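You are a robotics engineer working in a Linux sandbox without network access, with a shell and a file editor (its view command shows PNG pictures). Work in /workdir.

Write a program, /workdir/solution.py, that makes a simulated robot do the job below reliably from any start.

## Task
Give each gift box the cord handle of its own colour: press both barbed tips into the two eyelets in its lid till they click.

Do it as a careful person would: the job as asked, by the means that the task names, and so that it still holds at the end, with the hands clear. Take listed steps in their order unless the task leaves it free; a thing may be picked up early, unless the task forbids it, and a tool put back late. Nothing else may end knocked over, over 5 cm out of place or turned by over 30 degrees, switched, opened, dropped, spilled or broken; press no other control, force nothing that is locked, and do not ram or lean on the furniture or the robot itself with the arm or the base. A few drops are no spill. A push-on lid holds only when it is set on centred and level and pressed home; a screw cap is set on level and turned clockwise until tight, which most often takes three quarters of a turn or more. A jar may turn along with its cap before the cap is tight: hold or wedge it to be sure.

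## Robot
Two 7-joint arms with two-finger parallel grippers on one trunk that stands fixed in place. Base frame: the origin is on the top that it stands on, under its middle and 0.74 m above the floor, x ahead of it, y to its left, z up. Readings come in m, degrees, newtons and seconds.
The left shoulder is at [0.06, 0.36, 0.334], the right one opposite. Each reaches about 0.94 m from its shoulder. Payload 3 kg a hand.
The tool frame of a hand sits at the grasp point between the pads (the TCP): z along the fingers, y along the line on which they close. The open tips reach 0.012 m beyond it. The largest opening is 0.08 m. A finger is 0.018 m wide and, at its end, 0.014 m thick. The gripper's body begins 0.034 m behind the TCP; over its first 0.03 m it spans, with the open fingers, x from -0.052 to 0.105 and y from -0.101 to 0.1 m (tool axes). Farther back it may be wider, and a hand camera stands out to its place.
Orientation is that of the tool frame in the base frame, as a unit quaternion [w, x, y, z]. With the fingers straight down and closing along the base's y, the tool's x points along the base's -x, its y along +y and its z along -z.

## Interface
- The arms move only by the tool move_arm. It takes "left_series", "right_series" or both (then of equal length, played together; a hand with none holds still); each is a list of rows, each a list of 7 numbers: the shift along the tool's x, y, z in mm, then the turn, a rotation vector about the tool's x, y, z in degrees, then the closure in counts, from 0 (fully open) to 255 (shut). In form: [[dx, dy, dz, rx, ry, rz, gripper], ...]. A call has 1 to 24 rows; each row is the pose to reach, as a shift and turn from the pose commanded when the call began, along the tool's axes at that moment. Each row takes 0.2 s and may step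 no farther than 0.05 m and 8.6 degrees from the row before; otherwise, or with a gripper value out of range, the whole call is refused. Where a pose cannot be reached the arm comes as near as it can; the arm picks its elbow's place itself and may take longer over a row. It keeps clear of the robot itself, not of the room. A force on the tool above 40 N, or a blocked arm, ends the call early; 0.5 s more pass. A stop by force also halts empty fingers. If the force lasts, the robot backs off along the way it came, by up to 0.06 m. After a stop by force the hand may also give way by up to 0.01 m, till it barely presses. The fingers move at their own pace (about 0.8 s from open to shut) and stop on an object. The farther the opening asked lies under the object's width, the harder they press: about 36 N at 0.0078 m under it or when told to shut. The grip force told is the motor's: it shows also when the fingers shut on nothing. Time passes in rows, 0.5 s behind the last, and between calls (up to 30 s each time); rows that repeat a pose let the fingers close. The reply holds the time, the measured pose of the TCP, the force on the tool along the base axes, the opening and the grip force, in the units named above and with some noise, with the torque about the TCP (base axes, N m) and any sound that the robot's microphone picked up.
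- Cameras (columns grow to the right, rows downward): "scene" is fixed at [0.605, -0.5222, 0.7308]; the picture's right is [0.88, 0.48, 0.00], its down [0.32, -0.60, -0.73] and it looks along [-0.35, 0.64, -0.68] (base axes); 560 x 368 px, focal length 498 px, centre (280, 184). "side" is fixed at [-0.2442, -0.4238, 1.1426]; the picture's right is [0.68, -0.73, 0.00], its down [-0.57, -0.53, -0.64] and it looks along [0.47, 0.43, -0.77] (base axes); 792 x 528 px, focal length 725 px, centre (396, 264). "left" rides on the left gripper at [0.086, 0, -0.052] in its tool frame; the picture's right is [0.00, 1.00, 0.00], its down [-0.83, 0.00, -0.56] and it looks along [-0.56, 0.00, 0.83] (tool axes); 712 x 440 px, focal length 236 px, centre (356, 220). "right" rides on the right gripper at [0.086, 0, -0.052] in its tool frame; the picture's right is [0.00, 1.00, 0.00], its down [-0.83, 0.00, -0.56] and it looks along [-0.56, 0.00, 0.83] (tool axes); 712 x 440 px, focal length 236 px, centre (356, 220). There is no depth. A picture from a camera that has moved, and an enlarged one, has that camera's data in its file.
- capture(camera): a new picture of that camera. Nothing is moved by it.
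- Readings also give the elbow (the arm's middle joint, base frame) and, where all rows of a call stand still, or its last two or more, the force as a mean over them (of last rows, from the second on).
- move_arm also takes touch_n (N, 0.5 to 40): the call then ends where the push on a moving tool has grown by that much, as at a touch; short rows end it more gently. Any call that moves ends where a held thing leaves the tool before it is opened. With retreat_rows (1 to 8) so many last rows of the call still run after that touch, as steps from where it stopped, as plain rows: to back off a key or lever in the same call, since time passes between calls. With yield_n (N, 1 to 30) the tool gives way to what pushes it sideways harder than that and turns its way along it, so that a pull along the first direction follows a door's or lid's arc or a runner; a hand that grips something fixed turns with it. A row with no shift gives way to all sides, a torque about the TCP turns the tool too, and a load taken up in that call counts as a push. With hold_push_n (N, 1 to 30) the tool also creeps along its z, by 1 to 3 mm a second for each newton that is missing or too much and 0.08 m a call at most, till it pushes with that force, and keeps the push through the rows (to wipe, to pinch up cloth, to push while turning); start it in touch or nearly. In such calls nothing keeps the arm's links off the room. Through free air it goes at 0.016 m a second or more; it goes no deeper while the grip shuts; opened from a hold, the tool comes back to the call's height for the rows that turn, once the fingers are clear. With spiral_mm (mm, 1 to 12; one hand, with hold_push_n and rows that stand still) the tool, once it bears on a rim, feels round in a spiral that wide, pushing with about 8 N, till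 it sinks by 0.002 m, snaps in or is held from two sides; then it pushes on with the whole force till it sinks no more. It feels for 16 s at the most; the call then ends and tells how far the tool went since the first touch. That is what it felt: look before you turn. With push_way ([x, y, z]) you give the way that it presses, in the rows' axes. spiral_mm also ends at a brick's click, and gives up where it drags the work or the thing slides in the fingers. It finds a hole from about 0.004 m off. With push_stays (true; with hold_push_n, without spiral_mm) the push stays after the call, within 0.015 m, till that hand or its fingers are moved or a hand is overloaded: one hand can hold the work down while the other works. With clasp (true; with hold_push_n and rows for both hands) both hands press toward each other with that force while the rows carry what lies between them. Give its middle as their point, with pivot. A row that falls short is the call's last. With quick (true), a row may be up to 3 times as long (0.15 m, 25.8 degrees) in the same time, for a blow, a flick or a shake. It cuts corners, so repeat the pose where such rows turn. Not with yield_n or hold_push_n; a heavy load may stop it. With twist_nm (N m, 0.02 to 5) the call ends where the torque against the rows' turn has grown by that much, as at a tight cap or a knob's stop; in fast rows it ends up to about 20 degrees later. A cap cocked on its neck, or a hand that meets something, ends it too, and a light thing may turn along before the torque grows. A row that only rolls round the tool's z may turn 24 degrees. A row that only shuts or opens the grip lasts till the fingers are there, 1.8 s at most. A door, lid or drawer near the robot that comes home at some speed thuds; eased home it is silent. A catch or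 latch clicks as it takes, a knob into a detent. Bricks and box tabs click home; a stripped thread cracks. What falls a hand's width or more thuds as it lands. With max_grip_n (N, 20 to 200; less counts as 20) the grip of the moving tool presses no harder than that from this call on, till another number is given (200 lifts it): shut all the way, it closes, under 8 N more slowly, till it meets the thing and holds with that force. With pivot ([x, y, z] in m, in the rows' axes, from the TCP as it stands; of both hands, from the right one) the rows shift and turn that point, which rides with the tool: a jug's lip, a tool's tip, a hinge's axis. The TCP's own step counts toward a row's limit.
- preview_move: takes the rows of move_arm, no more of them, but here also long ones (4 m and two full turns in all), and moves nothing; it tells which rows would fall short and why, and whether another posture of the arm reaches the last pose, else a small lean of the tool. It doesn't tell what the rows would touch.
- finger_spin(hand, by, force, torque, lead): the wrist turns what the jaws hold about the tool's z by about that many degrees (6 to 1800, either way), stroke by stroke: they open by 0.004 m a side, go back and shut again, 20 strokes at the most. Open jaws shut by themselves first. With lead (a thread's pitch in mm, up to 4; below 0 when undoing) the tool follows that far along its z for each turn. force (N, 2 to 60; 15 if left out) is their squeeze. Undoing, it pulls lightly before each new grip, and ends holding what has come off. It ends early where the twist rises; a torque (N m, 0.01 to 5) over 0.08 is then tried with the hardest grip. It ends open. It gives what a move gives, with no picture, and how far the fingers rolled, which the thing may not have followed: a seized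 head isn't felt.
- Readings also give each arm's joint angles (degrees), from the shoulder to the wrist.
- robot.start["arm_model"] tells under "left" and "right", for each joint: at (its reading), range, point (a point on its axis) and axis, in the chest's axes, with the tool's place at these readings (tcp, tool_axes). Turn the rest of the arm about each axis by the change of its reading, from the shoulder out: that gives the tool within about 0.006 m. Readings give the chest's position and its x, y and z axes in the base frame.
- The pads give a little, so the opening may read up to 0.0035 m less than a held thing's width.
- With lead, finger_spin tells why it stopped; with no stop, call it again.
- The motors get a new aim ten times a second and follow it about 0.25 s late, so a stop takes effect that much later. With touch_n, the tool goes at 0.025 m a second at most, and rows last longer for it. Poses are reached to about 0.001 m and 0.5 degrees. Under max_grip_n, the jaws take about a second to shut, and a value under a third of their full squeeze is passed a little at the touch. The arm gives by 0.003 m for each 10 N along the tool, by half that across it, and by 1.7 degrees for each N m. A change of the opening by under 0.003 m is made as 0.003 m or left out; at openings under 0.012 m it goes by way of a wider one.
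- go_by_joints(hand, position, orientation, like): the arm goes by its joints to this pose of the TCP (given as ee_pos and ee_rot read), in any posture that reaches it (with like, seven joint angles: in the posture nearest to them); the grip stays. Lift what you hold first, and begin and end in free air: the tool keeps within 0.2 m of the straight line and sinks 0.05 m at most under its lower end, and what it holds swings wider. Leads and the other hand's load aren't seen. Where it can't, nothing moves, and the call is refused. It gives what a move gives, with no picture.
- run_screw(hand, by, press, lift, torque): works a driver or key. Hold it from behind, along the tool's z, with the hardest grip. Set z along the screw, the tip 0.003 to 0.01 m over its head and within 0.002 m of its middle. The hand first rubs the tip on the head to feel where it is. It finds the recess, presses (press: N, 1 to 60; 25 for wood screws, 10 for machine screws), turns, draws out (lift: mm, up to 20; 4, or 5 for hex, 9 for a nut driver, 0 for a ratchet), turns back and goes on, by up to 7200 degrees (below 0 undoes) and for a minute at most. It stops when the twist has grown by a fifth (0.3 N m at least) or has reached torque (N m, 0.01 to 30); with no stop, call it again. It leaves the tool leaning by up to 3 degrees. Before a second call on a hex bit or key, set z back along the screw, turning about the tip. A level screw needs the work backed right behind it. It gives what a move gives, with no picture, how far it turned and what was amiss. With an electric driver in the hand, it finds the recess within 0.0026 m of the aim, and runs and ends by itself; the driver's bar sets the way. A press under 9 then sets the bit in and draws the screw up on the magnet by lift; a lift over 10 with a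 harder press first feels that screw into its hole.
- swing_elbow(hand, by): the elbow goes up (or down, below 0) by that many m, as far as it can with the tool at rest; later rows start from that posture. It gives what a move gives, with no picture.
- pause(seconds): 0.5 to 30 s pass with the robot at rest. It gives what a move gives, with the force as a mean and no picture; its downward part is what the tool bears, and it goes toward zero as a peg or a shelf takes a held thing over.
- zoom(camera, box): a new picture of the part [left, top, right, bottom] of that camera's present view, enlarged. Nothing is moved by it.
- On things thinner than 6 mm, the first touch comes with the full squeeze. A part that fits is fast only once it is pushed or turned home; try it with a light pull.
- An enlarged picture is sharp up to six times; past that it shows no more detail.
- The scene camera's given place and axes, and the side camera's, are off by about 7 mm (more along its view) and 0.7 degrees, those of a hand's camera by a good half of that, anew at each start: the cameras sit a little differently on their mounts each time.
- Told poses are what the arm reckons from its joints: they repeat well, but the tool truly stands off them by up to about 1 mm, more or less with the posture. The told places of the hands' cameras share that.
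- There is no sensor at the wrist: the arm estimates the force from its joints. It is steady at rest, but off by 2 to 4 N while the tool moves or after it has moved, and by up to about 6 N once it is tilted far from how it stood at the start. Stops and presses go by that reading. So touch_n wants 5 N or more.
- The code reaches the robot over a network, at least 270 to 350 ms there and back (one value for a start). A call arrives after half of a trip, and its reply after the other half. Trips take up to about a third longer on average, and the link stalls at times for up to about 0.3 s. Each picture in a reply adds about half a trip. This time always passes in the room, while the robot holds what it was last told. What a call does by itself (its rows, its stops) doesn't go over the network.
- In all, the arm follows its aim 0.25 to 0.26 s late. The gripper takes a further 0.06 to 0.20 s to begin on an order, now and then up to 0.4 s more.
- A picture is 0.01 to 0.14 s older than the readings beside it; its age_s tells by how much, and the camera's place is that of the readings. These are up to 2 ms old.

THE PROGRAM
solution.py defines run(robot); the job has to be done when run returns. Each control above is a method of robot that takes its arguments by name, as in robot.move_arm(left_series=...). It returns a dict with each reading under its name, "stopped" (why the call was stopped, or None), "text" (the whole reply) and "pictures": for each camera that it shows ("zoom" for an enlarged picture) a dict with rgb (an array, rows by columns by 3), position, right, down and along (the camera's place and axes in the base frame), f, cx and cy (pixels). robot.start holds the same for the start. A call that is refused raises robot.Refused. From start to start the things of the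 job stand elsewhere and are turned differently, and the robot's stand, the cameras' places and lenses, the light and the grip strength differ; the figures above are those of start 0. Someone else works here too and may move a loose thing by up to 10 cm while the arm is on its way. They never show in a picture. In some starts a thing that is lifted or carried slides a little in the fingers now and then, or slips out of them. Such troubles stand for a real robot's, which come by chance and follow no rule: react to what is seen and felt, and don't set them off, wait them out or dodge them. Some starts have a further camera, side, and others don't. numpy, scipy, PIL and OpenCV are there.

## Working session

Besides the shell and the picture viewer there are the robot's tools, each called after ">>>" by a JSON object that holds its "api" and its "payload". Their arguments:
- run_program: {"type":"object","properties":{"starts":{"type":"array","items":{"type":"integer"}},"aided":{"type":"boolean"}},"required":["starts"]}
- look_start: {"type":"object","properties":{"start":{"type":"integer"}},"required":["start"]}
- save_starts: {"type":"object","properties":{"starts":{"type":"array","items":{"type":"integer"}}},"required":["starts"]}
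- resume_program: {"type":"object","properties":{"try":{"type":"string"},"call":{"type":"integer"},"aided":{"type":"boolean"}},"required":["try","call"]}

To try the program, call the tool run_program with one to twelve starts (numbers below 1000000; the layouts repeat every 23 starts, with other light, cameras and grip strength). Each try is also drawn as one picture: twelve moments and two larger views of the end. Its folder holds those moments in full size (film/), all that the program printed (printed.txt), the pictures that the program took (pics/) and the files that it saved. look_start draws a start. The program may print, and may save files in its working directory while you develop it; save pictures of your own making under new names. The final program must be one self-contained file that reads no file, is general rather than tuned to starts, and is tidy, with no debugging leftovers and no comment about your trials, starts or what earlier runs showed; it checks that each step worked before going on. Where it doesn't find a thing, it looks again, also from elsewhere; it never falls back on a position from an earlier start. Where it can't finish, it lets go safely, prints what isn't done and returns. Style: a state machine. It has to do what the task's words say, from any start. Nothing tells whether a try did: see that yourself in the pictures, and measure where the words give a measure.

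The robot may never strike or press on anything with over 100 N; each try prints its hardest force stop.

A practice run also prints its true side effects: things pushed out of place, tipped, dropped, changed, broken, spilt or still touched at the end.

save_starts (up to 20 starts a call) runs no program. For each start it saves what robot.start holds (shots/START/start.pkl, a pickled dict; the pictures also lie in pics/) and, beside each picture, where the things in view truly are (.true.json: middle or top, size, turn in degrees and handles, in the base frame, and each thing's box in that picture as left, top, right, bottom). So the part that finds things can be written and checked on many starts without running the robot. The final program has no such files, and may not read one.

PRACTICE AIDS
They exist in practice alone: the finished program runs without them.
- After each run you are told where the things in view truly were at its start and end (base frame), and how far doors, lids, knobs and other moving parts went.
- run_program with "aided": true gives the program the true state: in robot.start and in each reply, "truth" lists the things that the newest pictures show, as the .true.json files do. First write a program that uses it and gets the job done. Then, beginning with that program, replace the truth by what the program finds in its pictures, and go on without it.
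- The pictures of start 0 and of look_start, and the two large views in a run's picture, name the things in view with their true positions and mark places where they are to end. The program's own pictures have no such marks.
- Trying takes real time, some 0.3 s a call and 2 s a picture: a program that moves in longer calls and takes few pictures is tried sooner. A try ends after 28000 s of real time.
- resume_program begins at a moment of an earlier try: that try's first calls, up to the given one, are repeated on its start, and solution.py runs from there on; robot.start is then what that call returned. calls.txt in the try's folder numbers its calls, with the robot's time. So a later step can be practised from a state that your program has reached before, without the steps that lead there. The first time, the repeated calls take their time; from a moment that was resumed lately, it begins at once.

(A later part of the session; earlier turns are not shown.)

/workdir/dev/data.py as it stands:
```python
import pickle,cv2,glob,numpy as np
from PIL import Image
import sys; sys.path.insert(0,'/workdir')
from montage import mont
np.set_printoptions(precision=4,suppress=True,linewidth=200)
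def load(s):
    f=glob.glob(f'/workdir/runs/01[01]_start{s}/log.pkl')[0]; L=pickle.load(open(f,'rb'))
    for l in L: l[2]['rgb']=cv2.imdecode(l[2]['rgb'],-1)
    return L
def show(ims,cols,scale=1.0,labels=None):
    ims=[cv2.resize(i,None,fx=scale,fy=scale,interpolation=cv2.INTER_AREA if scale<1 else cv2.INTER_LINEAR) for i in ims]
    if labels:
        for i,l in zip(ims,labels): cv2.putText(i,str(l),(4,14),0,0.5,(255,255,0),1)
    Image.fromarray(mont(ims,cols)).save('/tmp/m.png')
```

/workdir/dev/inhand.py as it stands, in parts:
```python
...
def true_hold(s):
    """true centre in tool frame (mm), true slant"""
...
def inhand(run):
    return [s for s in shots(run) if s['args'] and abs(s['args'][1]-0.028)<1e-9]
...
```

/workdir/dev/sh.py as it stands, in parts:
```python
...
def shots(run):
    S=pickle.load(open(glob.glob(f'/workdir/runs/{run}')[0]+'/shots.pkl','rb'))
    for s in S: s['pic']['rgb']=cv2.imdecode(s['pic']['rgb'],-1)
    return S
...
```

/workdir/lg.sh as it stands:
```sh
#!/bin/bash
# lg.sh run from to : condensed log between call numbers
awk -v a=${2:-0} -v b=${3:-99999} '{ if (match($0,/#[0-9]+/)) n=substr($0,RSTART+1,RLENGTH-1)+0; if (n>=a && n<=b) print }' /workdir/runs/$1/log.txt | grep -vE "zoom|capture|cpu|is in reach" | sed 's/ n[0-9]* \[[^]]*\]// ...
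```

```bash
cd /workdir; ./lg.sh 016_start8 28 160 200; cat dev/sh.py; cat dev/inhand.py
```

```text
 mounts [-0.2371 0.054 5.2935 -0.4088 0.7141 -0.8659] [-3.4713 5.0101 -1.3285 7.7026 -1.3761 16.3752]
survey @46.0 #28
 #29 49.1 go_by_joints l -> [0.3633 0. 0.4217] F [ 0.5 1.4 -0.5] w 0.0279 q [ 39. -7. 5. 112. 14. 90. 42.]
 boxes -78 [0.3519 0.2484] 84.3 [0 0] m0; -22 [0.345 0.0841] 90.1 [0 0] m0; 130 [ 0.327 -0.0551] 93.4 [0 0] m0
 tips -78 [ 0.213 -0.025] 8 s1.06 c1; -78 [0.202 0.039] 10 s1.01 c1; -22 [ 0.169 -0.057] 21 s1.00 c0; -22 [ 0.157 -0.001] 29 s0.94 c0; 130 [0.259 0.104] 10 s1.08 c0; 130 [0.247 0.163] 11 s1.04 c0
choose @49.1 #30
 plan right hue 130 cost 3.9 first [ 0.241 0.101 0.34 189.711 -36. ] last [ 0.241 0.101 0.016 189.711 -36. ] about 
approach @49.1 #30
 #31 76.4 go_by_joints l -> [0.2991 0.3607 0.6858] F [-0.6 2.1 -0.3] w 0.0279 q [ -0. -40. 0. 100. 0. 120. -0.]
 #32 79.8 go_by_joints r -> [0.2403 0.1006 0.3405] F [-0.9 -0.5 1.8] w 0.0281 q [ 77. -15. 0. 139. -45. 50. -85.]
 #34 82.4 move_arm r -> [0.2408 0.1 0.1249] F [ 0.4 -1.1 2.4] w 0.0281 q [ 72. 12. 1. 140. -75. 33. -50.]
 #37 84.9 move_arm r -> [0.2398 0.1023 0.0516] F [ 0.8 -1.4 2.5] w 0.0281 q [ 75. 24. -2. 135. -87. 30. -37.]
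 #39 87.7 move_arm r -> [0.2392 0.1015 0.0161] F [ 0.2 -2.2 2. ] w 0.0281 q [ 75. 30. -3. 132. -91. 30. -32.]
grasp @87.7 #39
 #40 89.5 move_arm r -> [0.2391 0.1014 0.0161] F [ 0.2 -2.2 2. ] w 0.0117 q [ 75. 30. -3. 132. -91. 30. -32.]
 #41 90.5 move_arm r -> [0.2395 0.1009 0.0503] F [ 1.9 -0.3 0.8] w 0.0117 q [ 74. 24. -2. 135. -87. 30. -37.]
 hold [20.0741 -0. 26.6153] 35.9 -> [20.7457 -0.405 27.2424] 35.9
carry @90.5 #42
 #43 94.2 move_arm r -> [0.2387 0.1008 0.3401] F [-0.4 -0.9 2.6] w 0.0117 q [ 76. -15. 0. 139. -45. 49. -86.]
 hold [20.7457 -0.405 27.2424] 35.9 -> [20.5667 -0.3746 26.8688] 35.9
 #45 103.0 go_by_joints r -> [ 0.1493 -0.1145 0.32 ] F [-1.3 -0.1 2.4] w 0.0109 q [ 34. -46. 31. 154. 18. 88. -196.]
 plan right hue 130 cost 4.1 first [ 0.15 -0.115 0.32 -115. 19.116] last [ 0.285 -0.053 0.141 -40. 54.116] about 0
locate_eyelet @103.0 #46
 hold [20.5667 -0.3746 26.8688] 35.9 -> [20.6581 -0.135 27.1606] 35.9
 boxes -78 [0.3519 0.2484] 84.3 [0 0] m0; -22 [0.345 0.0841] 90.1 [0 0] m0; 130 [ 0.327 -0.0551] 93.4 [0 0] m0
carry @103.0 #49
 #50 106.5 move_arm r -> [ 0.1492 -0.1148 0.3399] F [0.9 0.2 1.2] w 0.0109 q [ 34. -47. 29. 151. 16. 91. -196.]
 hold [20.6581 -0.135 27.1606] 35.9 -> [20.649 -0.4725 27.1684] 35.9
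 #52 113.3 go_by_joints r -> [ 0.1846 -0.1242 0.3196] F [-1.2 0.1 2.6] w 0.0109 q [ 21. -47. 35. 153. 20. 89. -197.]
 plan right hue 130 cost 4.5 first [ 0.185 -0.124 0.32 -125. 19.116] last [ 0.288 0.026 0.141 -50. 54.116] about 1
locate_eyelet @113.3 #53
 hold [20.649 -0.4725 27.1684] 35.9 -> [20.8469 -0.472 27.1657] 35.7
 boxes -78 [0.3519 0.2484] 84.3 [0 0] m0; -22 [0.345 0.0841] 90.1 [0 0] m0; 130 [ 0.327 -0.0551] 93.4 [0 0] m0
carry @113.3 #56
 #57 116.7 move_arm r -> [ 0.1848 -0.1236 0.3404] F [0.5 0.5 1. ] w 0.0109 q [ 24. -46. 31. 150. 18. 91. -194.]
 hold [20.8469 -0.472 27.1657] 35.7 -> [20.645 -0.1347 26.979 ] 35.8
 #59 124.1 go_by_joints r -> [ 0.2407 -0.2527 0.3197] F [ 0.4 1.2 -0.4] w 0.0109 q [ -11. -61. 26. 162. 27. 96. -168.]
 plan right hue 130 cost 5.0 first [ 0.241 -0.252 0.32 165. 19.236] last [ 0.329 -0.15 0.141 90. 54.236] about 0
locate_eyelet @124.1 #60
 hold [20.645 -0.1347 26.979 ] 35.8 -> [21.612 -0.1347 26.1564] 31.6
 boxes -78 [0.3519 0.2484] 84.3 [0 0] m0; -22 [0.345 0.0841] 90.1 [0 0] m0; 130 [ 0.3271 -0.0531] 93.4 [0 0] m0
carry @124.1 #63
 #64 127.6 move_arm r -> [ 0.2409 -0.2529 0.3403] F [-0.8 -0.1 2. ] w 0.0109 q [ -11. -61. 24. 159. 25. 99. -168.]
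 hold [21.612 -0.1347 26.1564] 31.6 -> [21.5752 -0.0372 26.1138] 31.6
 #66 136.6 go_by_joints r -> [ 0.1466 -0.1155 0.3198] F [-0.3 -1.6 2.5] w 0.0109 q [ 58. -38. 15. 153. 2. 87. -198.]
 plan right hue 130 cost 4.8 first [ 0.147 -0.116 0.32 -95. 23.436] last [ 0.271 -0.068 0.137 -20. 58.436] about 0
locate_eyelet @136.6 #67
 hold [21.5752 -0.0372 26.1138] 31.6 -> [23.4988 -0.3069 24.7164] 26.2
 boxes -78 [0.3519 0.2484] 84.3 [0 0] m0; -22 [0.345 0.0841] 90.1 [0 0] m0; 130 [ 0.3271 -0.0531] 93.4 [0 0] m0
carry @136.6 #70
 #71 140.1 move_arm r -> [ 0.1468 -0.1154 0.3406] F [ 0.8 -0.2 0.7] w 0.0109 q [ 58. -39. 14. 150. 2. 91. -198.]
 hold [23.4988 -0.3069 24.7164] 26.2 -> [23.7384 -0.6447 25.1545] 26.2
 plan right hue 130 cost 4.8 first [ 0.147 -0.116 0.32 -95. 23.436] last [ 0.271 -0.068 0.137 -20. 58.436] about 0
lay_down @140.1 #72
 #73 164.2 go_by_joints r -> [0.2753 0.2977 0.3206] F [1. 1.2 2.8] w 0.0109 q [66. 35. -2. 71. 25. 87. 60.]
 #75 168.5 move_arm r -> [0.1807 0.1601 0.0437] F [0.6 1. 1. ] w 0.0109 q [ 69. 32. 3. 121. 36. 42. 42.]
 #76 170.3 move_arm r -> [0.181 0.161 0.0202] F [ 0.2 -0.6 1.5] w 0.0109 q [ 69. 35. 3. 120. 37. 40. 41.]
 plan right hue 130 cost 5.7 first [ 0.276 0.298 0.32 360. -26.164] last [ 0.179 0.16 0.14 360. -36. ] about 
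regrip @170.3 #76
 #77 171.9 move_arm r -> [0.1809 0.1608 0.0202] F [ 0.2 -0.6 1.6] w 0.0178 q [ 69. 35. 3. 120. 36. 40. 41.]
 #78 173.3 move_arm r -> [0.1783 0.1606 0.0156] F [-0.2 1.9 1. ] w 0.0178 q [ 63. 38. 6. 116. 40. 49. 35.]
grasp @173.3 #78
 #79 175.2 move_arm r -> [0.1783 0.1605 0.0155] F [-0.1 2. 1.1] w 0.0112 q [ 63. 38. 6. 116. 40. 49. 35.]
 #80 176.4 move_arm r -> [0.1784 0.1596 0.0504] F [1.6 1.4 1.7] w 0.0112 q [ 64. 33. 5. 118. 40. 52. 37.]
 hold [19.1535 -0. 25.2165] 35.9 -> [18.9829 0.27 25.1785] 35.9
carry @176.4 #81
 #82 180.1 move_arm r -> [0.1784 0.1588 0.3404] F [0.1 1.9 1.6] w 0.0109 q [ 61. 5. 5. 112. 32. 80. 56.]
 hold [18.9829 0.27 25.1785] 35.9 -> [19.0435 0.3386 25.9359] 35.9
 #84 192.7 go_by_joints r -> [ 0.1571 -0.1428 0.3204] F [-1.2 2. 1.9] w 0.0109 q [ 34. -50. 28. 157. 16. 90. -198.]
 plan right hue 130 cost 4.8 first [ 0.157 -0.143 0.32 -115. 19.109] last [ 0.284 -0.052 0.139 -40. 54.109] about 0
locate_eyelet @192.7 #85
 hold [19.0435 0.3386 25.9359] 35.9 -> [18.342 -0.1633 25.2871] 27.9
 boxes -78 [0.3519 0.2484] 84.3 [0 0] m0; -22 [0.345 0.0841] 90.1 [0 0] m0; 130 [ 0.3271 -0.0531] 93.4 [0 0] m1
carry @192.7 #88
 #89 196.2 move_arm r -> [ 0.1569 -0.1434 0.3399] F [ 0.9 -0.7 1.7] w 0.0109 q [ 37. -50. 24. 154. 13. 92. -196.]
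 hold [18.342 -0.1633 25.2871] 27.9 -> [18.4372 -0.5006 25.1244] 27.8
 #91 208.2 go_by_joints r -> [ 0.2994 -0.3599 0.6858] F [0.3 1.1 1.4] w 0.0109 q [ -0. -40. 0. 100. 0. 120. -0.]
 #92 212.8 go_by_joints r -> [ 0.2412 -0.2541 0.3201] F [2.2 0.9 1.2] w 0.0109 q [ 15. -49. 1. 160. 14. 92. -152.]
 plan right hue 130 cost 6.3 first [ 0.241 -0.254 0.32 165. 27.221] last [ 0.329 -0.156 0.129 90. 62.221] about 0
locate_eyelet @212.8 #93
 hold [18.4372 -0.5006 25.1244] 27.8 -> [19.9245 -0.1634 22.9742] 18.5
 boxes -78 [0.3519 0.2484] 84.3 [0 0] m0; -22 [0.345 0.0841] 90.1 [0 0] m0; 130 [ 0.3271 -0.0531] 93.4 [0 0] m1
carry @212.8 #96
 #97 216.2 move_arm r -> [ 0.2412 -0.2544 0.3398] F [-0.8 1.6 0. ] w 0.0109 q [ 16. -50. 1. 158. 14. 95. -151.]
 hold [19.9245 -0.1634 22.9742] 18.5 -> [19.7805 -0.2309 22.8013] 18.5
 plan right hue 130 cost 6.3 first [ 0.241 -0.254 0.32 165. 27.221] last [ 0.329 -0.156 0.129 90. 62.221] about 0
lay_down @216.2 #98
 #99 236.7 go_by_joints r -> [ 0.2997 -0.36 0.6851] F [0. 0.3 0.6] w 0.0109 q [ -0. -40. 0. 100. 0. 120. -0.]
 #100 go_by_joints REFUSED it found no way there; nothing moved
 #101 238.1 go_by_joints r -> [ 0.2996 -0.3598 0.6851] F [-0.1 0.4 0.6] w 0.0109 q [ -0. -40. 0. 100. 0. 120. -0.]
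 #102 go_by_joints REFUSED it found no way there; nothing moved
 #103 241.3 go_by_joints r -> [ 0.3645 -0.2392 0.6776] F [ 1.8 -0.5 4.2] w 0.0109 q [ 63. -48. -12. 114. -34. 95. -30.]
 #104 go_by_joints REFUSED it found no way there; nothing moved
 #105 243.6 go_by_joints r -> [ 0.3328 -0.1582 0.6925] F [-0.2 -0.4 0.7] w 0.0109 q [ 46. -51. 2. 124. -24. 72. -69.]
 #106 go_by_joints REFUSED it found no way there; nothing moved
 #107 249.1 go_by_joints r -> [0.2753 0.2186 0.3199] F [-0.7 0. 1.8] w 0.0109 q [32. 21. 37. 97. 5. 73. 67.]
 #109 252.8 move_arm r -> [0.1876 0.0986 0.0678] F [-0.6 0.7 1.4] w 0.0000 q [ 33. 25. 36. 137. 6. 29. 62.] STOPPED stopped in row 14 (right hand): the held thing left the tool; the commanded pose is 
 #110 255.7 move_arm r -> [0.1735 0.0796 0.0219] F [1.4 0.3 2.4] w 0.0000 q [ 36. 30. 32. 140. 4. 22. 62.]
 plan right hue 130 cost 7.3 first [ 0.276 0.218 0.32 360. -18.539] last [ 0.179 0.08 0.14 360. -36. ] about 
regrip @255.7 #110
 #111 257.5 move_arm r -> [0.1737 0.0797 0.022 ] F [1.4 0.3 2.3] w 0.0180 q [ 36. 30. 32. 140. 4. 22. 62.]
 #112 259.1 move_arm r -> [0.1798 0.0808 0.018 ] F [-0.6 0.6 7.4] w 0.0178 q [ 22. 40. 40. 133. 11. 35. 49.]
grasp @259.1 #112
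 #113 260.9 move_arm r -> [0.1802 0.0815 0.0179] F [-2.3 1.5 5.2] w 0.0000 q [ 23. 40. 40. 132. 10. 35. 50.]
let_go @260.9 #113
 #114 263.2 move_arm r -> [0.1803 0.0815 0.0184] F [-0.1 0.6 1.6] w 0.0279 q [ 22. 40. 40. 132. 11. 35. 50.]
 #115 265.2 move_arm r -> [0.2146 0.0808 0.0902] F [ 1.4 -0.1 -0.1] w 0.0281 q [ 16. 29. 45. 132. 14. 46. 48.]
 #116 266.8 move_arm r -> [0.2146 0.0809 0.1995] F [ 1.4 -0.5 2.5] w 0.0281 q [ 9. 12. 53. 131. 24. 62. 47.]
survey @266.8 #116
 #117 269.5 go_by_joints r -> [0.3632 0.0004 0.4216] F [-0.8 1.9 2.7] w 0.0281 q [ 42. -7. 1. 112. 14. 90. 42.]
 boxes -78 [0.3518 0.2499] 84.5 [0 0] m0; -22 [0.3453 0.0853] 90.3 [0 0] m0; 130 [ 0.3277 -0.054 ] 93.6 [0 0] m3
 tips -78 [ 0.214 -0.024] 9 s1.26 c1; -78 [0.203 0.037] 15 s1.25 c1; -22 [ 0.169 -0.056] 20 s1.18 c0; -22 [ 0.162 -0.008] 24 s1.17 c0; 130 [0.142 0.036] -138 s1.19 c0; 130 [0.295 0.209] 104 s1.13 c0
choose @269.5 #118
 plan left hue 130 cost 10.8 first [ 0.156 0.049 0.34 42.439 -43. ] last [ 0.156 0.049 0.016 42.439 -43. ] about 
approach @269.5 #118
 #119 300.5 go_by_joints r -> [ 0.2996 -0.3602 0.686 ] F [0. 1.4 3. ] w 0.0281 q [ 0. -40. -0. 100. 0. 120. -0.]
 #120 303.3 go_by_joints l -> [0.1556 0.0485 0.3398] F [1.8 1.5 0.8] w 0.0279 q [ 26. -48. 21. 161. 59. 82. 64.]
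 #122 305.8 move_arm l -> [0.1561 0.0486 0.1257] F [1.8 2. 0.2] w 0.0279 q [ 25. -9. 34. 166. 81. 48. 30.]
 #125 308.3 move_arm l -> [0.1569 0.0482 0.0513] F [2.3 0.5 0.7] w 0.0279 q [ 25. 13. 34. 160. 92. 35. 12.]
 #127 311.1 move_arm l -> [0.1556 0.0485 0.0175] F [0.4 1.5 8.4] w 0.0278 q [ 26. 23. 32. 156. 96. 31. 4.]
grasp @311.1 #127
 #128 312.9 move_arm l -> [0.157 0.0478 0.0175] F [ 2.9 -0.7 8.5] w 0.0111 q [ 26. 23. 32. 156. 95. 31. 4.]
 #129 313.9 move_arm l -> [0.1558 0.048 0.0481] F [ 1.4 0.9 -0.7] w 0.0109 q [ 25. 14. 34. 160. 92. 34. 12.]
 hold [15.0286 0. 29.3324] 43.0 -> [15.3323 -0.165 29.8917] 43.0
carry @313.9 #130
 #131 317.6 move_arm l -> [0.1556 0.0486 0.3396] F [ 1.3 0.2 -0.4] w 0.0109 q [ 26. -49. 22. 162. 60. 81. 65.]
 hold [15.3323 -0.165 29.8917] 43.0 -> [15.6425 -0.63 30.284 ] 43.0
 #133 323.5 go_by_joints l -> [0.154 0.0076 0.355 ] F [0. 2.4 0.8] w 0.0109 q [ 55. -36. 5. 152. 39. 69. 70.]
 #134 325.4 go_by_joints l -> [ 0.1516 -0.0338 0.3498] F [1. 1. 0.2] w 0.0109 q [ 87. -28. -16. 144. 13. 62. 76.]
 #135 327.5 go_by_joints l -> [ 0.1491 -0.0751 0.3447] F [1.1 2.4 1.1] w 0.0109 q [121. -27. -41. 138. -15. 60. 84.]
 #136 329.0 go_by_joints l -> [ 0.1471 -0.1161 0.3205] F [ 0.4 2.1 -0.4] w 0.0109 q [140. -22. -54. 134. -34. 59. 86.]
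 #137 329.0 preview_move l left hand would fall short: row 4, 5, 6 (row 4: the arm would meet the robot's body; short by 0.029 m and 2.0 degrees; another posture of the arm reaches the last pose)
 plan left hue 130 cost 5.0 first [ 0.147 -0.116 0.32 -20. 11.99 ] last [ 0.278 -0.07 0.147 -20. 46.99 ] about 0
carry @329.0 #137
 #138 330.5 move_arm l -> [ 0.147 -0.1159 0.3399] F [-0.2 2.4 -1. ] w 0.0109 q [139. -23. -52. 133. -34. 61. 85.]
 hold [15.6425 -0.63 30.284 ] 43.0 -> [14.8444 -0.429 29.8825] 43.3
 #140 341.6 go_by_joints l -> [ 0.1594 -0.1312 0.3199] F [-0.3 2.2 -0.2] w 0.0109 q [ 51. -0. 27. 119. -0. 73. -181.]
 plan left hue 130 cost 5.7 first [ 0.159 -0.132 0.32 100. 11.702] last [ 0.339 -0.144 0.146 100. 46.702] about 0
locate_eyelet @341.6 #141
 hold [14.8444 -0.429 29.8825] 43.3 -> [15.5785 1.2745 30.0566] 42.7
 #145 347.7 move_arm l -> [ 0.3324 -0.1033 0.1203] F [ 0.3 1. -0.2] w 0.0109 q [ 52. 44. 16. 87. -20. 98. -186.]
 boxes -78 [0.3518 0.2499] 84.5 [0 0] m0; -22 [0.3453 0.0853] 90.3 [0 0] m0; 130 [ 0.327 -0.0556] 93.5 [0 0] m3
aim @347.7 #145
 hold [15.5785 1.2745 30.0566] 42.7 -> [17.2523 1.1679 28.8144] 38.5
 boxes -78 [0.3518 0.2499] 84.5 [0 0] m0; -22 [0.3453 0.0853] 90.3 [0 0] m0; 130 [ 0.327 -0.0556] 93.5 [0 0] m3
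press @347.7 #147
 #148 350.7 move_arm l -> [ 0.332 -0.1032 0.0967] F [ 0.1 1.5 -0.4] w 0.0109 q [ 53. 50. 15. 82. -21. 102. -186.]
 #149 352.0 move_arm l -> [ 0.3322 -0.1028 0.0895] F [-0.1 2.8 2.3] w 0.0109 q [ 53. 50. 15. 82. -21. 101. -186.]
 #150 353.2 move_arm l -> [ 0.3321 -0.1027 0.0883] F [-0.5 3.6 5.1] w 0.0109 q [ 53. 51. 15. 82. -21. 101. -186.]
 #151 354.5 move_arm l -> [ 0.3322 -0.1029 0.0853] F [-1.2 4.3 6.9] w 0.0109 q [ 53. 51. 15. 81. -21. 101. -186.]
 #152 355.7 move_arm l -> [ 0.3328 -0.1036 0.085 ] F [-1.9 5.1 12.5] w 0.0109 q [ 53. 51. 15. 81. -21. 101. -186.]
 #153 356.9 move_arm l -> [ 0.3329 -0.1042 0.0834] F [-1.7 3.7 17.1] w 0.0109 q [ 53. 52. 15. 81. -21. 101. -186.]
 #154 358.2 move_arm l -> [ 0.333 -0.1045 0.0817] F [-2.1 4.1 19.7] w 0.0109 q [ 53. 52. 15. 80. -21. 101. -186.]
 #155 359.4 move_arm l -> [ 0.333 -0.1053 0.0773] F [-1.5 1.8 16.6] w 0.0109 q [ 53. 52. 15. 80. -21. 101. -186.]
 #156 360.6 move_arm l -> [ 0.333 -0.1057 0.0748] F [-1.6 2.4 17.3] w 0.0109 q [ 53. 53. 15. 80. -21. 101. -186.]
 #157 361.9 move_arm l -> [ 0.333 -0.1057 0.0747] F [-3.6 6. 27.1] w 0.0109 q [ 53. 53. 15. 80. -21. 101. -186.]
 #158 363.1 move_arm l -> [ 0.3323 -0.1026 0.096 ] F [-0.8 1.7 -0.9] w 0.0109 q [ 53. 50. 16. 82. -21. 102. -186.]
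 TRUTH moved green gift box [ 0.328 -0.054 0.03 -0.086] -> [ 0.327 -0.051 0.03 -0.087]
 #159 364.1 move_arm l -> [ 0.3329 -0.1056 0.0957] F [-0.6 1.5 -1.2] w 0.0109 q [ 53. 50. 15. 81. -22. 102. -186.]
 #160 365.3 move_arm l -> [ 0.3331 -0.1055 0.089 ] F [-1.1 1.2 0.2] w 0.0109 q [ 53. 51. 15. 81. -21. 102. -186.]
import sys,pickle,cv2,numpy as np,glob
sys.path.insert(0,'/workdir/dev')
from data import show
def shots(run):
    S=pickle.load(open(glob.glob(f'/workdir/runs/{run}')[0]+'/shots.pkl','rb'))
    for s in S: s['pic']['rgb']=cv2.imdecode(s['pic']['rgb'],-1)
    return S
if __name__=='__main__':
    # sh.py run cols scale filter(expr on s)
    S=[s for s in shots(sys.argv[1]) if eval(sys.argv[4],dict(s,np=np,r=s['args'][1] if s['args'] else 0))]
    show([s['pic']['rgb'] for s in S],int(sys.argv[2]),float(sys.argv[3]),['%d %s'%(s['n'],s['state']) for s in S]); print(len(S))
import sys,glob,os; sys.path.insert(0,'/workdir/dev')
from sh import *
def true_hold(s):
    """true centre in tool frame (mm), true slant"""
    best=None
    for t in s['truth'] or []:
        if t['name'].endswith('tip'):
            c=(np.array(t['centre'])-s['place'])@s['turn']
            if np.linalg.norm(c)<0.035 and (best is None or abs(c[1])<abs(best[0][1])): best=(c,t)
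    if best is None: return None
    c,t=best
    nose,sl=s['hold']; ax=s['turn']@np.array([np.cos(np.radians(sl)),0,np.sin(np.radians(sl))])
    # slant from tilt: find slant near prior whose world tilt matches
    sls=sl+np.arange(-40,40,0.25); A=(s['turn']@np.array([np.cos(np.radians(sls)),0*sls,np.sin(np.radians(sls))]))
    tl=np.degrees(np.arccos(np.abs(A[2])))
    k=np.argmin(np.abs(tl-t['tilt'])+0.02*np.abs(sls-sl))
    return c*1000,sls[k],t
def inhand(run):
    return [s for s in shots(run) if s['args'] and abs(s['args'][1]-0.028)<1e-9]
if __name__=='__main__':
  for run in sys.argv[1:]:
    o=[]
    for s in inhand(run):
        th=true_hold(s)
        if th is None: o.append('%d:none'%s['n']); continue
        nose,sl=s['hold']; ax=np.array([np.cos(np.radians(sl)),0,np.sin(np.radians(sl))]); c=nose*1000-18*ax
        d=th[0]-c; n=np.array([-ax[2],0,ax[0]])
        o.append('%s%d:%.0f,%.0f,%.0f'%(s['state'][0],s['n'],d@ax,d@n,th[1]-sl) if max(abs(d@ax),abs(d@n))>1.5 or abs(th[1]-sl)>2.5 else '.')
    print(run,' '.join(o))
```

```bash
cd /workdir; cat runs/017_start8/printed.txt | cut -c1-220 | head -60; echo; cat runs/019_start0/printed.txt | cut -c1-220 | head -60; cat dev/e9.py
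```

```text
## start p [ 332.2 -103.9  120.3] F [-0.1  1.6  0.5] w 0.0000 gf 18.4 []
## over p [ 331.6 -102.3   97.1] F [0.  1.7 0.6] w 0.0000 gf 17.7 []
## down0 p [ 331.8 -102.7   89.9] F [0.3 1.7 0.3] w 0.0000 gf 17.8 []
## down1 p [ 331.8 -102.8   86.6] F [ 0.   2.  -0.3] w 0.0000 gf 17.7 []
## down2 p [ 331.8 -103.1   84.3] F [-0.3  2.2 -0.5] w 0.0000 gf 17.9 []
## down3 p [ 331.8 -103.    81.2] F [ 0.2  2.1 -0.5] w 0.0000 gf 18.2 []
## down4 p [ 331.8 -103.    78.3] F [ 0.3  1.9 -0.9] w 0.0000 gf 18.7 []
## relaxed p [ 331.9 -102.9   80.9] F [ 0.1  1.6 -1.4] w 0.0000 gf 18.2 []
## open p [ 331.9 -102.9   80.8] F [ 0.1  1.6 -1.4] w 0.0180 gf 0.1 []
## later p [ 331.9 -102.9   80.8] F [ 0.1  1.6 -1.3] w 0.0180 gf 0.1 []
## above p [329.6 -92.1 125.7] F [-0.2  2.4 -0.1] w 0.0180 gf 0.1 []

## start p [448.6 195.1  84.7] F [-0.4 -1.1  7.6] w 0.0114 gf 35.7 [] T {'centre': [0.456, 0.201, 0.072], 'yaw': 129.0, 'tilt': 1}
## relaxed p [448.6 195.1  84.7] F [-0.2  0.   4.2] w 0.0114 gf 35.7 []
## open p [448.8 195.4  83.1] F [-1.6  1.4  0.8] w 0.0185 gf 0.1 [] T {'centre': [0.456, 0.201, 0.072], 'yaw': 129.0, 'tilt': 1}
## later p [448.8 195.3  83.1] F [-1.5  1.5  0.9] w 0.0185 gf 0.1 [] T {'centre': [0.456, 0.201, 0.072], 'yaw': 129.0, 'tilt': 1}
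## above p [456.4 200.5 108.8] F [ 0.1 -0.7 -0.9] w 0.0185 gf 0.1 [] T {'centre': [0.456, 0.202, 0.072], 'yaw': 129.0, 'tilt': 2}
## closed p [456.5 200.5 108.9] F [ 0.  -0.6 -0.8] w 0.0068 gf 0.1 [] T {'centre': [0.456, 0.202, 0.072], 'yaw': 129.0, 'tilt': 2}
## down0 p [456.4 200.4 105.1] F [-0.5 -0.3 -0.9] w 0.0068 gf 0.3 []
## down1 p [456.6 200.5 102.8] F [ 0.   0.  -0.1] w 0.0068 gf 0.6 [] T {'centre': [0.456, 0.202, 0.072], 'yaw': 129.0, 'tilt': 2}
## down2 p [455.7 200.5 101.7] F [-0.2  0.6  4.7] w 0.0070 gf 0.5 []
## down3 p [455.9 200.7 101.4] F [-0.9  0.5  9. ] w 0.0070 gf 1.0 [] T {'centre': [0.456, 0.202, 0.072], 'yaw': 129.0, 'tilt': 3}
## down4 p [455.9 201.5 101. ] F [-0.6  0.1 14.6] w 0.0070 gf 0.1 []
## down5 p [455.9 202.1 100.5] F [-0.8  0.9 17.6] w 0.0070 gf 0.8 [] T {'centre': [0.456, 0.203, 0.071], 'yaw': 129.0, 'tilt': 6}
## down6 p [455.8 202.3 100.4] F [-1.4 -1.  23.3] w 0.0070 gf 0.1 []
## end p [456.8 200.5 147.8] F [-0.4  0.6 -0.9] w 0.0279 gf 0.1 [] T {'centre': [0.456, 0.202, 0.072], 'yaw': 127.0, 'tilt': 2}
def run(robot):
    resumed(robot); A=Arm(robot,'right'); A.closure=255.0
    hold=Hold(np.array([18.9781,-1.0821,26.478])/1000,35.8)
    def rep(tag,pic=True):
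        o='## %s p %s F %s w %.4f gf %.1f %s'%(tag,A.place*1000,A.read('wrist_force'),A.read('gripper_width'),A.read('gripper_force'),[l for l in A.reply['text'].split('\n') if 'heard' in l or 'stopped' in l])
        if pic:
            r=robot.zoom(camera='right',box=[270,165,442,271])
            for t in r.get('truth') or []:
                if 'tip' in t['name'] and t['centre'][2]>0.05: o+=' T %s'%({k:v for k,v in t.items() if k in('centre','yaw','tilt')})
        print(o)
    rep('start')
    E=A.place+A.turn@hold.nose; E[2]=LID_Z; h=A.pose[3]
    A.nudge(0.001*UP); rep('relaxed',False)
    A.grip(0.018); rep('open'); A.reply=robot.pause(seconds=2); rep('later')
    end=np.array([0,0,0.012])
    A.follow([pose_with(end,E+0.026*UP,h,30.0),pose_with(end,E+0.036*UP,h,5.0)],stride=0.012); rep('above')
    A.grip(0.0065); rep('closed')
    for k in range(7):
        A.nudge(-0.003*UP); rep('down%d'%k,k%2)
        if 'snap' in A.reply['text'] or A.read('wrist_force')[2]>30: break
    A.grip(0.028); A.follow([raised(A.pose,0.06)]); rep('end')
```

```bash
cd /workdir; python dev/inhand.py 016_start8 2>&1 | cut -c1-1500; python - <<'E'
import sys; sys.path.insert(0,'/workdir/dev')
from sh import *
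from inhand import true_hold
for s in inhand('016_start8') if False else [s for s in shots('016_start8') if s['args'] and abs(s['args'][1]-0.028)<1e-9]:
    th=true_hold(s)
    if th and 120<s['n']<280: print(s['n'],s['state'],np.round(th[0],1),round(th[1],1),th[2]['tilt'],th[2]['centre'])
E
./lg.sh 016_start0 40 75 200
```

```text
016_start8 . . . . . . l61:0,0,-5 . l68:0,-0,-6 . . c83:-1,2,-0 l86:-1,2,-9 . l94:1,-1,-10 . . . . l142:1,-0,-3 a146:0,0,-4 g257:-17,-0,0 c259:-18,0,0 l262:-19,0,-3 c266:-18,1,-3 l269:-18,-0,-3 a273:-18,1,-6 g385:-16,-1,0 c387:-15,-0,0 l390:-15,-0,-1 c394:-15,-1,-1 l398:-15,0,-3 a402:-16,-0,-3 g514:-16,0,0 c516:-16,0,0 l519:-16,-1,-1 c523:-16,-0,-1 l527:-16,-0,-1 a531:-16,-0,-2 g643:-16,-0,0 c645:-16,0,0 l649:-16,-0,-3 c653:-15,0,-3 l657:-16,0,-3 a661:-15,-0,4 . .
130 grasp [ 2.2  0.2 17.2] 43.0 90 [0.146, 0.039, 0.037]
132 carry [ 2.  -0.4 17.7] 43.0 90 [0.146, 0.039, 0.328]
139 carry [ 2.5 -0.6 17.8] 43.0 35 [0.148, -0.117, 0.322]
142 locate_eyelet [ 2.4  0.2 17.8] 40.3 38 [0.159, -0.13, 0.302]
146 aim [ 2.6  0.5 18.2] 39.0 4 [0.33, -0.092, 0.106]
257 grasp [-8.7 -0.2  5.3] 36.4 90 [0.183, -0.16, 0.04]
259 carry [-9.4  0.5  5.4] 36.4 92 [0.183, -0.16, 0.331]
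262 locate_eyelet [-9.9 -0.   5.1] 33.1 38 [0.145, -0.126, 0.318]
266 carry [-9.6 -0.4  5.6] 33.4 38 [0.145, -0.126, 0.338]
269 locate_eyelet [-9.2  0.1  4.7] 33.6 38 [0.162, -0.104, 0.318]
273 aim [-9.6  0.1  5.6] 30.6 6 [0.324, -0.018, 0.125]
 #40 82.6 move_arm r -> [0.2802 0.049 0.0163] F [0. 0.1 0.8] w 0.0114 q [ 48. 28. 16. 138. -103. 37. -29.]
 #41 83.6 move_arm r -> [0.2799 0.0492 0.0496] F [-0.8 -0.1 -0.3] w 0.0114 q [ 47. 22. 17. 141. -99. 35. -33.]
 hold [19.3064 0. 26.2801] 35.8 -> [19.3894 0.4875 26.211 ] 35.8
carry @83.6 #42
 #43 87.2 move_arm r -> [0.2794 0.0495 0.3407] F [-2.5 0.5 0.5] w 0.0114 q [ 52. -22. 16. 147. -38. 42. -95.]
 hold [19.3894 0.4875 26.211 ] 35.8 -> [19.6539 -0.06 26.5169] 35.8
 #45 93.7 go_by_joints r -> [0.4603 0.0563 0.527 ] F [-2.2 -0.2 0. ] w 0.0114 q [ -3. -19. 54. 118. -52. 53. -12.]
 #46 96.8 go_by_joints r -> [0.2733 0.1961 0.3205] F [-0.1 0.2 0.3] w 0.0114 q [-10. 42. 94. 119. -64. 63. 70.]
 plan right hue -80 cost 4.0 first [ 0.273 0.196 0.32 40. 19.187] last [ 0.411 0.165 0.14 40. 54.187] about 0
locate_eyelet @96.8 #47
 hold [19.6539 -0.06 26.5169] 35.8 -> [19.2215 -0.5701 26.17 ] 35.8
 #51 102.9 move_arm r -> [0.4486 0.1935 0.1193] F [-0.8 -0.2 -0.6] w 0.0114 q [ -3. 59. 62. 116. -141. 46. 108.]
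 boxes -80 [0.4496 0.2361] 101.5 [0 0] m0; -23 [0.4351 0.0448] 95.9 [0 0] m0; 132 [ 0.4448 -0.123 ] 63.1 [0 0] m0
aim @102.9 #51
 hold [19.2215 -0.5701 26.17 ] 35.8 -> [18.9781 -1.0821 26.478 ] 35.8
 boxes -80 [0.4494 0.2364] 101.5 [0 0] m0; -23 [0.4351 0.0448] 95.9 [0 0] m0; 132 [ 0.4448 -0.123 ] 63.1 [0 0] m0
press @102.9 #53
 #54 105.6 move_arm r -> [0.4483 0.1951 0.0955] F [-1.1 -0.2 -0.2] w 0.0114 q [ -2. 61. 60. 114. -144. 47. 110.]
 #55 106.9 move_arm r -> [0.4489 0.1951 0.0888] F [ 0.1 -1.5 3. ] w 0.0114 q [ -1. 62. 59. 114. -145. 47. 110.]
 #56 108.1 move_arm r -> [0.4487 0.195 0.0871] F [-0.9 -0.7 6.5] w 0.0114 q [ -1. 62. 59. 114. -145. 47. 110.]
 #57 109.3 move_arm r -> [0.4486 0.195 0.0844] F [-0.5 -1.1 7.5] w 0.0114 q [ -2. 64. 60. 114. -146. 48. 109.]
 #58 110.5 move_arm r -> [0.4484 0.195 0.0833] F [-0.9 -1.6 11.6] w 0.0114 q [ -2. 64. 60. 114. -146. 48. 109.]
 #59 111.7 move_arm r -> [0.4489 0.195 0.079 ] F [-0.6 -1.3 9. ] w 0.0114 q [ -2. 65. 60. 114. -147. 48. 109.] <heard: snap>
 #60 113.0 move_arm r -> [0.449 0.195 0.0789] F [-0.4 -0.2 5. ] w 0.0114 q [ -2. 65. 60. 114. -146. 48. 109.]
let_go @113.0 #60
 #61 115.0 move_arm r -> [0.449 0.195 0.0789] F [-1.6 0.6 0.8] w 0.0286 q [ -2. 65. 60. 114. -146. 48. 109.]
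 #62 117.0 move_arm r -> [0.4112 0.164 0.1377] F [-0.7 0.8 0.3] w 0.0286 q [ -11. 59. 69. 127. -141. 52. 108.]
 #63 118.2 move_arm r -> [0.4106 0.164 0.1999] F [-1.3 1.2 -0.9] w 0.0286 q [ -16. 53. 76. 128. -133. 50. 103.]
survey @118.2 #63
 #64 121.0 go_by_joints r -> [0.5145 0.0214 0.5773] F [-2.8 0.8 -1.4] w 0.0286 q [ 14. -7. 38. 105. -59. 70. 72.]
 #65 123.8 go_by_joints r -> [ 0.3631 -0.0006 0.4216] F [ 1.1 2. -1.3] w 0.0286 q [ 42. -7. 2. 112. 14. 90. 42.]
 boxes -80 [0.45 0.2361] 101.5 [1 0] m0; -23 [0.4359 0.0431] 95.9 [0 0] m0; 132 [ 0.4452 -0.1249] 63.0 [0 0] m0
 tips -80 [0.294 0.207] -137 s1.21 c0; -23 [ 0.319 -0.129] 16 s1.04 c0; -23 [ 0.304 -0.07 ] 18 s1.04 c0; 132 [0.292 0.251] -28 s1.12 c0; 132 [0.322 0.304] -27 s1.11 c0
choose @123.8 #66
 plan left hue -23 cost 2.4 first [ 0.301 -0.134 0.34 195.735 -43. ] last [ 0.301 -0.134 0.016 195.735 -43. ] about 
approach @123.8 #66
 #67 139.5 go_by_joints r -> [ 0.299 -0.3602 0.686 ] F [0.3 0.4 0.5] w 0.0286 q [ 0. -40. -0. 100. 0. 120. -0.]
 #68 142.8 go_by_joints l -> [ 0.3006 -0.1341 0.3397] F [ 0.7 -0.3 1.6] w 0.0275 q [ 68. 2. 8. 120. -47. 69. -66.]
 #70 145.3 move_arm l -> [ 0.3006 -0.1352 0.1261] F [-1. 1. 1.8] w 0.0275 q [ 73. 23. 1. 124. -60. 52. -44.]
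 #73 147.8 move_arm l -> [ 0.2996 -0.1331 0.051 ] F [-0.6 0.8 2.9] w 0.0275 q [ 75. 33. -2. 120. -64. 49. -37.]
 #75 150.4 move_arm l -> [ 0.2997 -0.1332 0.0159] F [-0.1 0.3 1.4] w 0.0275 q [ 75. 38. -2. 119. -67. 46. -34.]
grasp @150.4 #75
```

```bash
cd /workdir; grep -c "TRUTH moved" runs/*/log.txt; grep "TRUTH moved" runs/01[1-6]*/log.txt | cut -c1-200 | head -40; ls runs/016_start5/film
```

```text
runs/012_start0/log.txt:0
runs/012_start4/log.txt:0
runs/013_start0/log.txt:0
runs/013_start1/log.txt:0
runs/013_start2/log.txt:0
runs/013_start3/log.txt:0
runs/013_start5/log.txt:1
runs/013_start6/log.txt:0
runs/013_start7/log.txt:0
runs/013_start8/log.txt:0
runs/014_start0/log.txt:18
runs/014_start7/log.txt:64
runs/015_start0/log.txt:0
runs/015_start3/log.txt:0
runs/016_start0/log.txt:0
runs/016_start5/log.txt:0
runs/016_start7/log.txt:0
runs/016_start8/log.txt:2
runs/013_start5/log.txt:    TRUTH moved purple gift box [ 0.317  0.124  0.03  -0.087] -> [ 0.321  0.126  0.03  -0.09 ]
runs/014_start0/log.txt:    TRUTH moved purple gift box [ 0.449  0.236  0.03  -0.078] -> [ 0.448  0.239  0.03  -0.077]
runs/014_start0/log.txt:    TRUTH moved pink gift box [ 0.435  0.044  0.03  -0.084] -> [ 0.435  0.051  0.03  -0.085]
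runs/014_start0/log.txt:    TRUTH moved pink gift box [ 0.435  0.051  0.03  -0.085] -> [ 0.433  0.056  0.03  -0.084]
runs/014_start0/log.txt:    TRUTH moved pink gift box [ 0.433  0.056  0.03  -0.084] -> [ 0.432  0.065  0.046 -0.081]
runs/014_start0/log.txt:    TRUTH moved pink gift box [ 0.432  0.065  0.046 -0.081] -> [ 0.432  0.059  0.036 -0.081]
runs/014_start0/log.txt:    TRUTH moved pink gift box [ 0.432  0.059  0.036 -0.081] -> [ 0.432  0.058  0.03  -0.08 ]
runs/014_start0/log.txt:    TRUTH moved pink gift box [ 0.432  0.058  0.03  -0.08 ] -> [ 0.428  0.065  0.049 -0.075]
runs/014_start0/log.txt:    TRUTH moved pink gift box [ 0.428  0.065  0.049 -0.075] -> [ 0.43   0.061  0.03  -0.076]
runs/014_start0/log.txt:    TRUTH moved pink gift box [ 0.43   0.061  0.03  -0.076] -> [ 0.426  0.06   0.03  -0.073]
runs/014_start0/log.txt:    TRUTH moved pink gift box [ 0.426  0.06   0.03  -0.073] -> [ 0.424  0.06   0.037 -0.071]
runs/014_start0/log.txt:    TRUTH moved pink gift box [ 0.424  0.06   0.037 -0.071] -> [ 0.424  0.059  0.033 -0.072]
runs/014_start0/log.txt:    TRUTH moved pink gift box [ 0.424  0.059  0.033 -0.072] -> [ 0.424  0.057  0.03  -0.072]
runs/014_start0/log.txt:    TRUTH moved pink gift box [ 0.424  0.057  0.03  -0.072] -> [ 0.421  0.058  0.04  -0.068]
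runs/014_start0/log.txt:    TRUTH moved pink gift box [ 0.421  0.058  0.04  -0.068] -> [ 0.424  0.061  0.039 -0.069]
runs/014_start0/log.txt:    TRUTH moved pink gift box [ 0.424  0.061  0.039 -0.069] -> [ 0.426  0.059  0.034 -0.071]
runs/014_start0/log.txt:    TRUTH moved pink gift box [ 0.426  0.059  0.034 -0.071] -> [ 0.426  0.059  0.03  -0.072]
runs/014_start0/log.txt:    TRUTH moved pink gift box [ 0.426  0.059  0.03  -0.072] -> [ 0.424  0.054  0.03  -0.065]
runs/014_start0/log.txt:    TRUTH moved pink gift box [ 0.424  0.054  0.03  -0.065] -> [ 0.423  0.049  0.03  -0.064]
runs/014_start7/log.txt:    TRUTH moved green gift box [ 0.429 -0.172  0.03  -0.111] -> [ 0.429 -0.169  0.035 -0.112]
runs/014_start7/log.txt:    TRUTH moved green gift box [ 0.429 -0.169  0.035 -0.112] -> [ 0.428 -0.171  0.031 -0.111]
runs/014_start7/log.txt:    TRUTH moved green gift box [ 0.428 -0.171  0.031 -0.111] -> [ 0.429 -0.168  0.037 -0.111]
runs/014_start7/log.txt:    TRUTH moved green gift box [ 0.429 -0.168  0.037 -0.111] -> [ 0.43  -0.172  0.032 -0.112]
runs/014_start7/log.txt:    TRUTH moved green gift box [ 0.43  -0.172  0.032 -0.112] -> [ 0.431 -0.169  0.037 -0.113]
runs/014_start7/log.txt:    TRUTH moved green gift box [ 0.431 -0.169  0.037 -0.113] -> [ 0.426 -0.167  0.037 -0.109]
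runs/014_start7/log.txt:    TRUTH moved green gift box [ 0.426 -0.167  0.037 -0.109] -> [ 0.425 -0.17   0.032 -0.109]
runs/014_start7/log.txt:    TRUTH moved green gift box [ 0.425 -0.17   0.032 -0.109] -> [ 0.426 -0.167  0.037 -0.109]
runs/014_start7/log.txt:    TRUTH moved green gift box [ 0.426 -0.167  0.037 -0.109] -> [ 0.433 -0.171  0.037 -0.113]
runs/014_start7/log.txt:    TRUTH moved green gift box [ 0.433 -0.171  0.037 -0.113] -> [ 0.432 -0.173  0.033 -0.113]
runs/014_start7/log.txt:    TRUTH moved green gift box [ 0.432 -0.173  0.033 -0.113] -> [ 0.432 -0.174  0.03  -0.113]
runs/014_start7/log.txt:    TRUTH moved green gift box [ 0.432 -0.174  0.03  -0.113] -> [ 0.433 -0.171  0.037 -0.113]
runs/014_start7/log.txt:    TRUTH moved green gift box [ 0.433 -0.171  0.037 -0.113] -> [ 0.43  -0.166  0.037 -0.11 ]
runs/014_start7/log.txt:    TRUTH moved green gift box [ 0.43  -0.166  0.037 -0.11 ] -> [ 0.428 -0.169  0.032 -0.11 ]
runs/014_start7/log.txt:    TRUTH moved green gift box [ 0.428 -0.169  0.032 -0.11 ] -> [ 0.429 -0.167  0.038 -0.109]
runs/014_start7/log.txt:    TRUTH moved green gift box [ 0.429 -0.167  0.038 -0.109] -> [ 0.429 -0.171  0.037 -0.109]
runs/014_start7/log.txt:    TRUTH moved green gift box [ 0.429 -0.171  0.037 -0.109] -> [ 0.429 -0.173  0.033 -0.109]
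runs/014_start7/log.txt:    TRUTH moved green gift box [ 0.429 -0.173  0.033 -0.109] -> [ 0.429 -0.174  0.03  -0.109]
runs/014_start7/log.txt:    TRUTH moved green gift box [ 0.429 -0.174  0.03  -0.109] -> [ 0.428 -0.171  0.037 -0.108]
runs/014_start7/log.txt:    TRUTH moved green gift box [ 0.428 -0.171  0.037 -0.108] -> [ 0.431 -0.167  0.039 -0.109]
runs/014_start7/log.txt:    TRUTH moved green gift box [ 0.431 -0.167  0.039 -0.109] -> [ 0.431 -0.169  0.033 -0.109]
00_0s.png
01_25s.png
02_43s.png
03_87s.png
04_107s.png
05_155s.png
06_182s.png
07_240s.png
08_291s.png
09_375s.png
10_474s.png
11_564s.png
```

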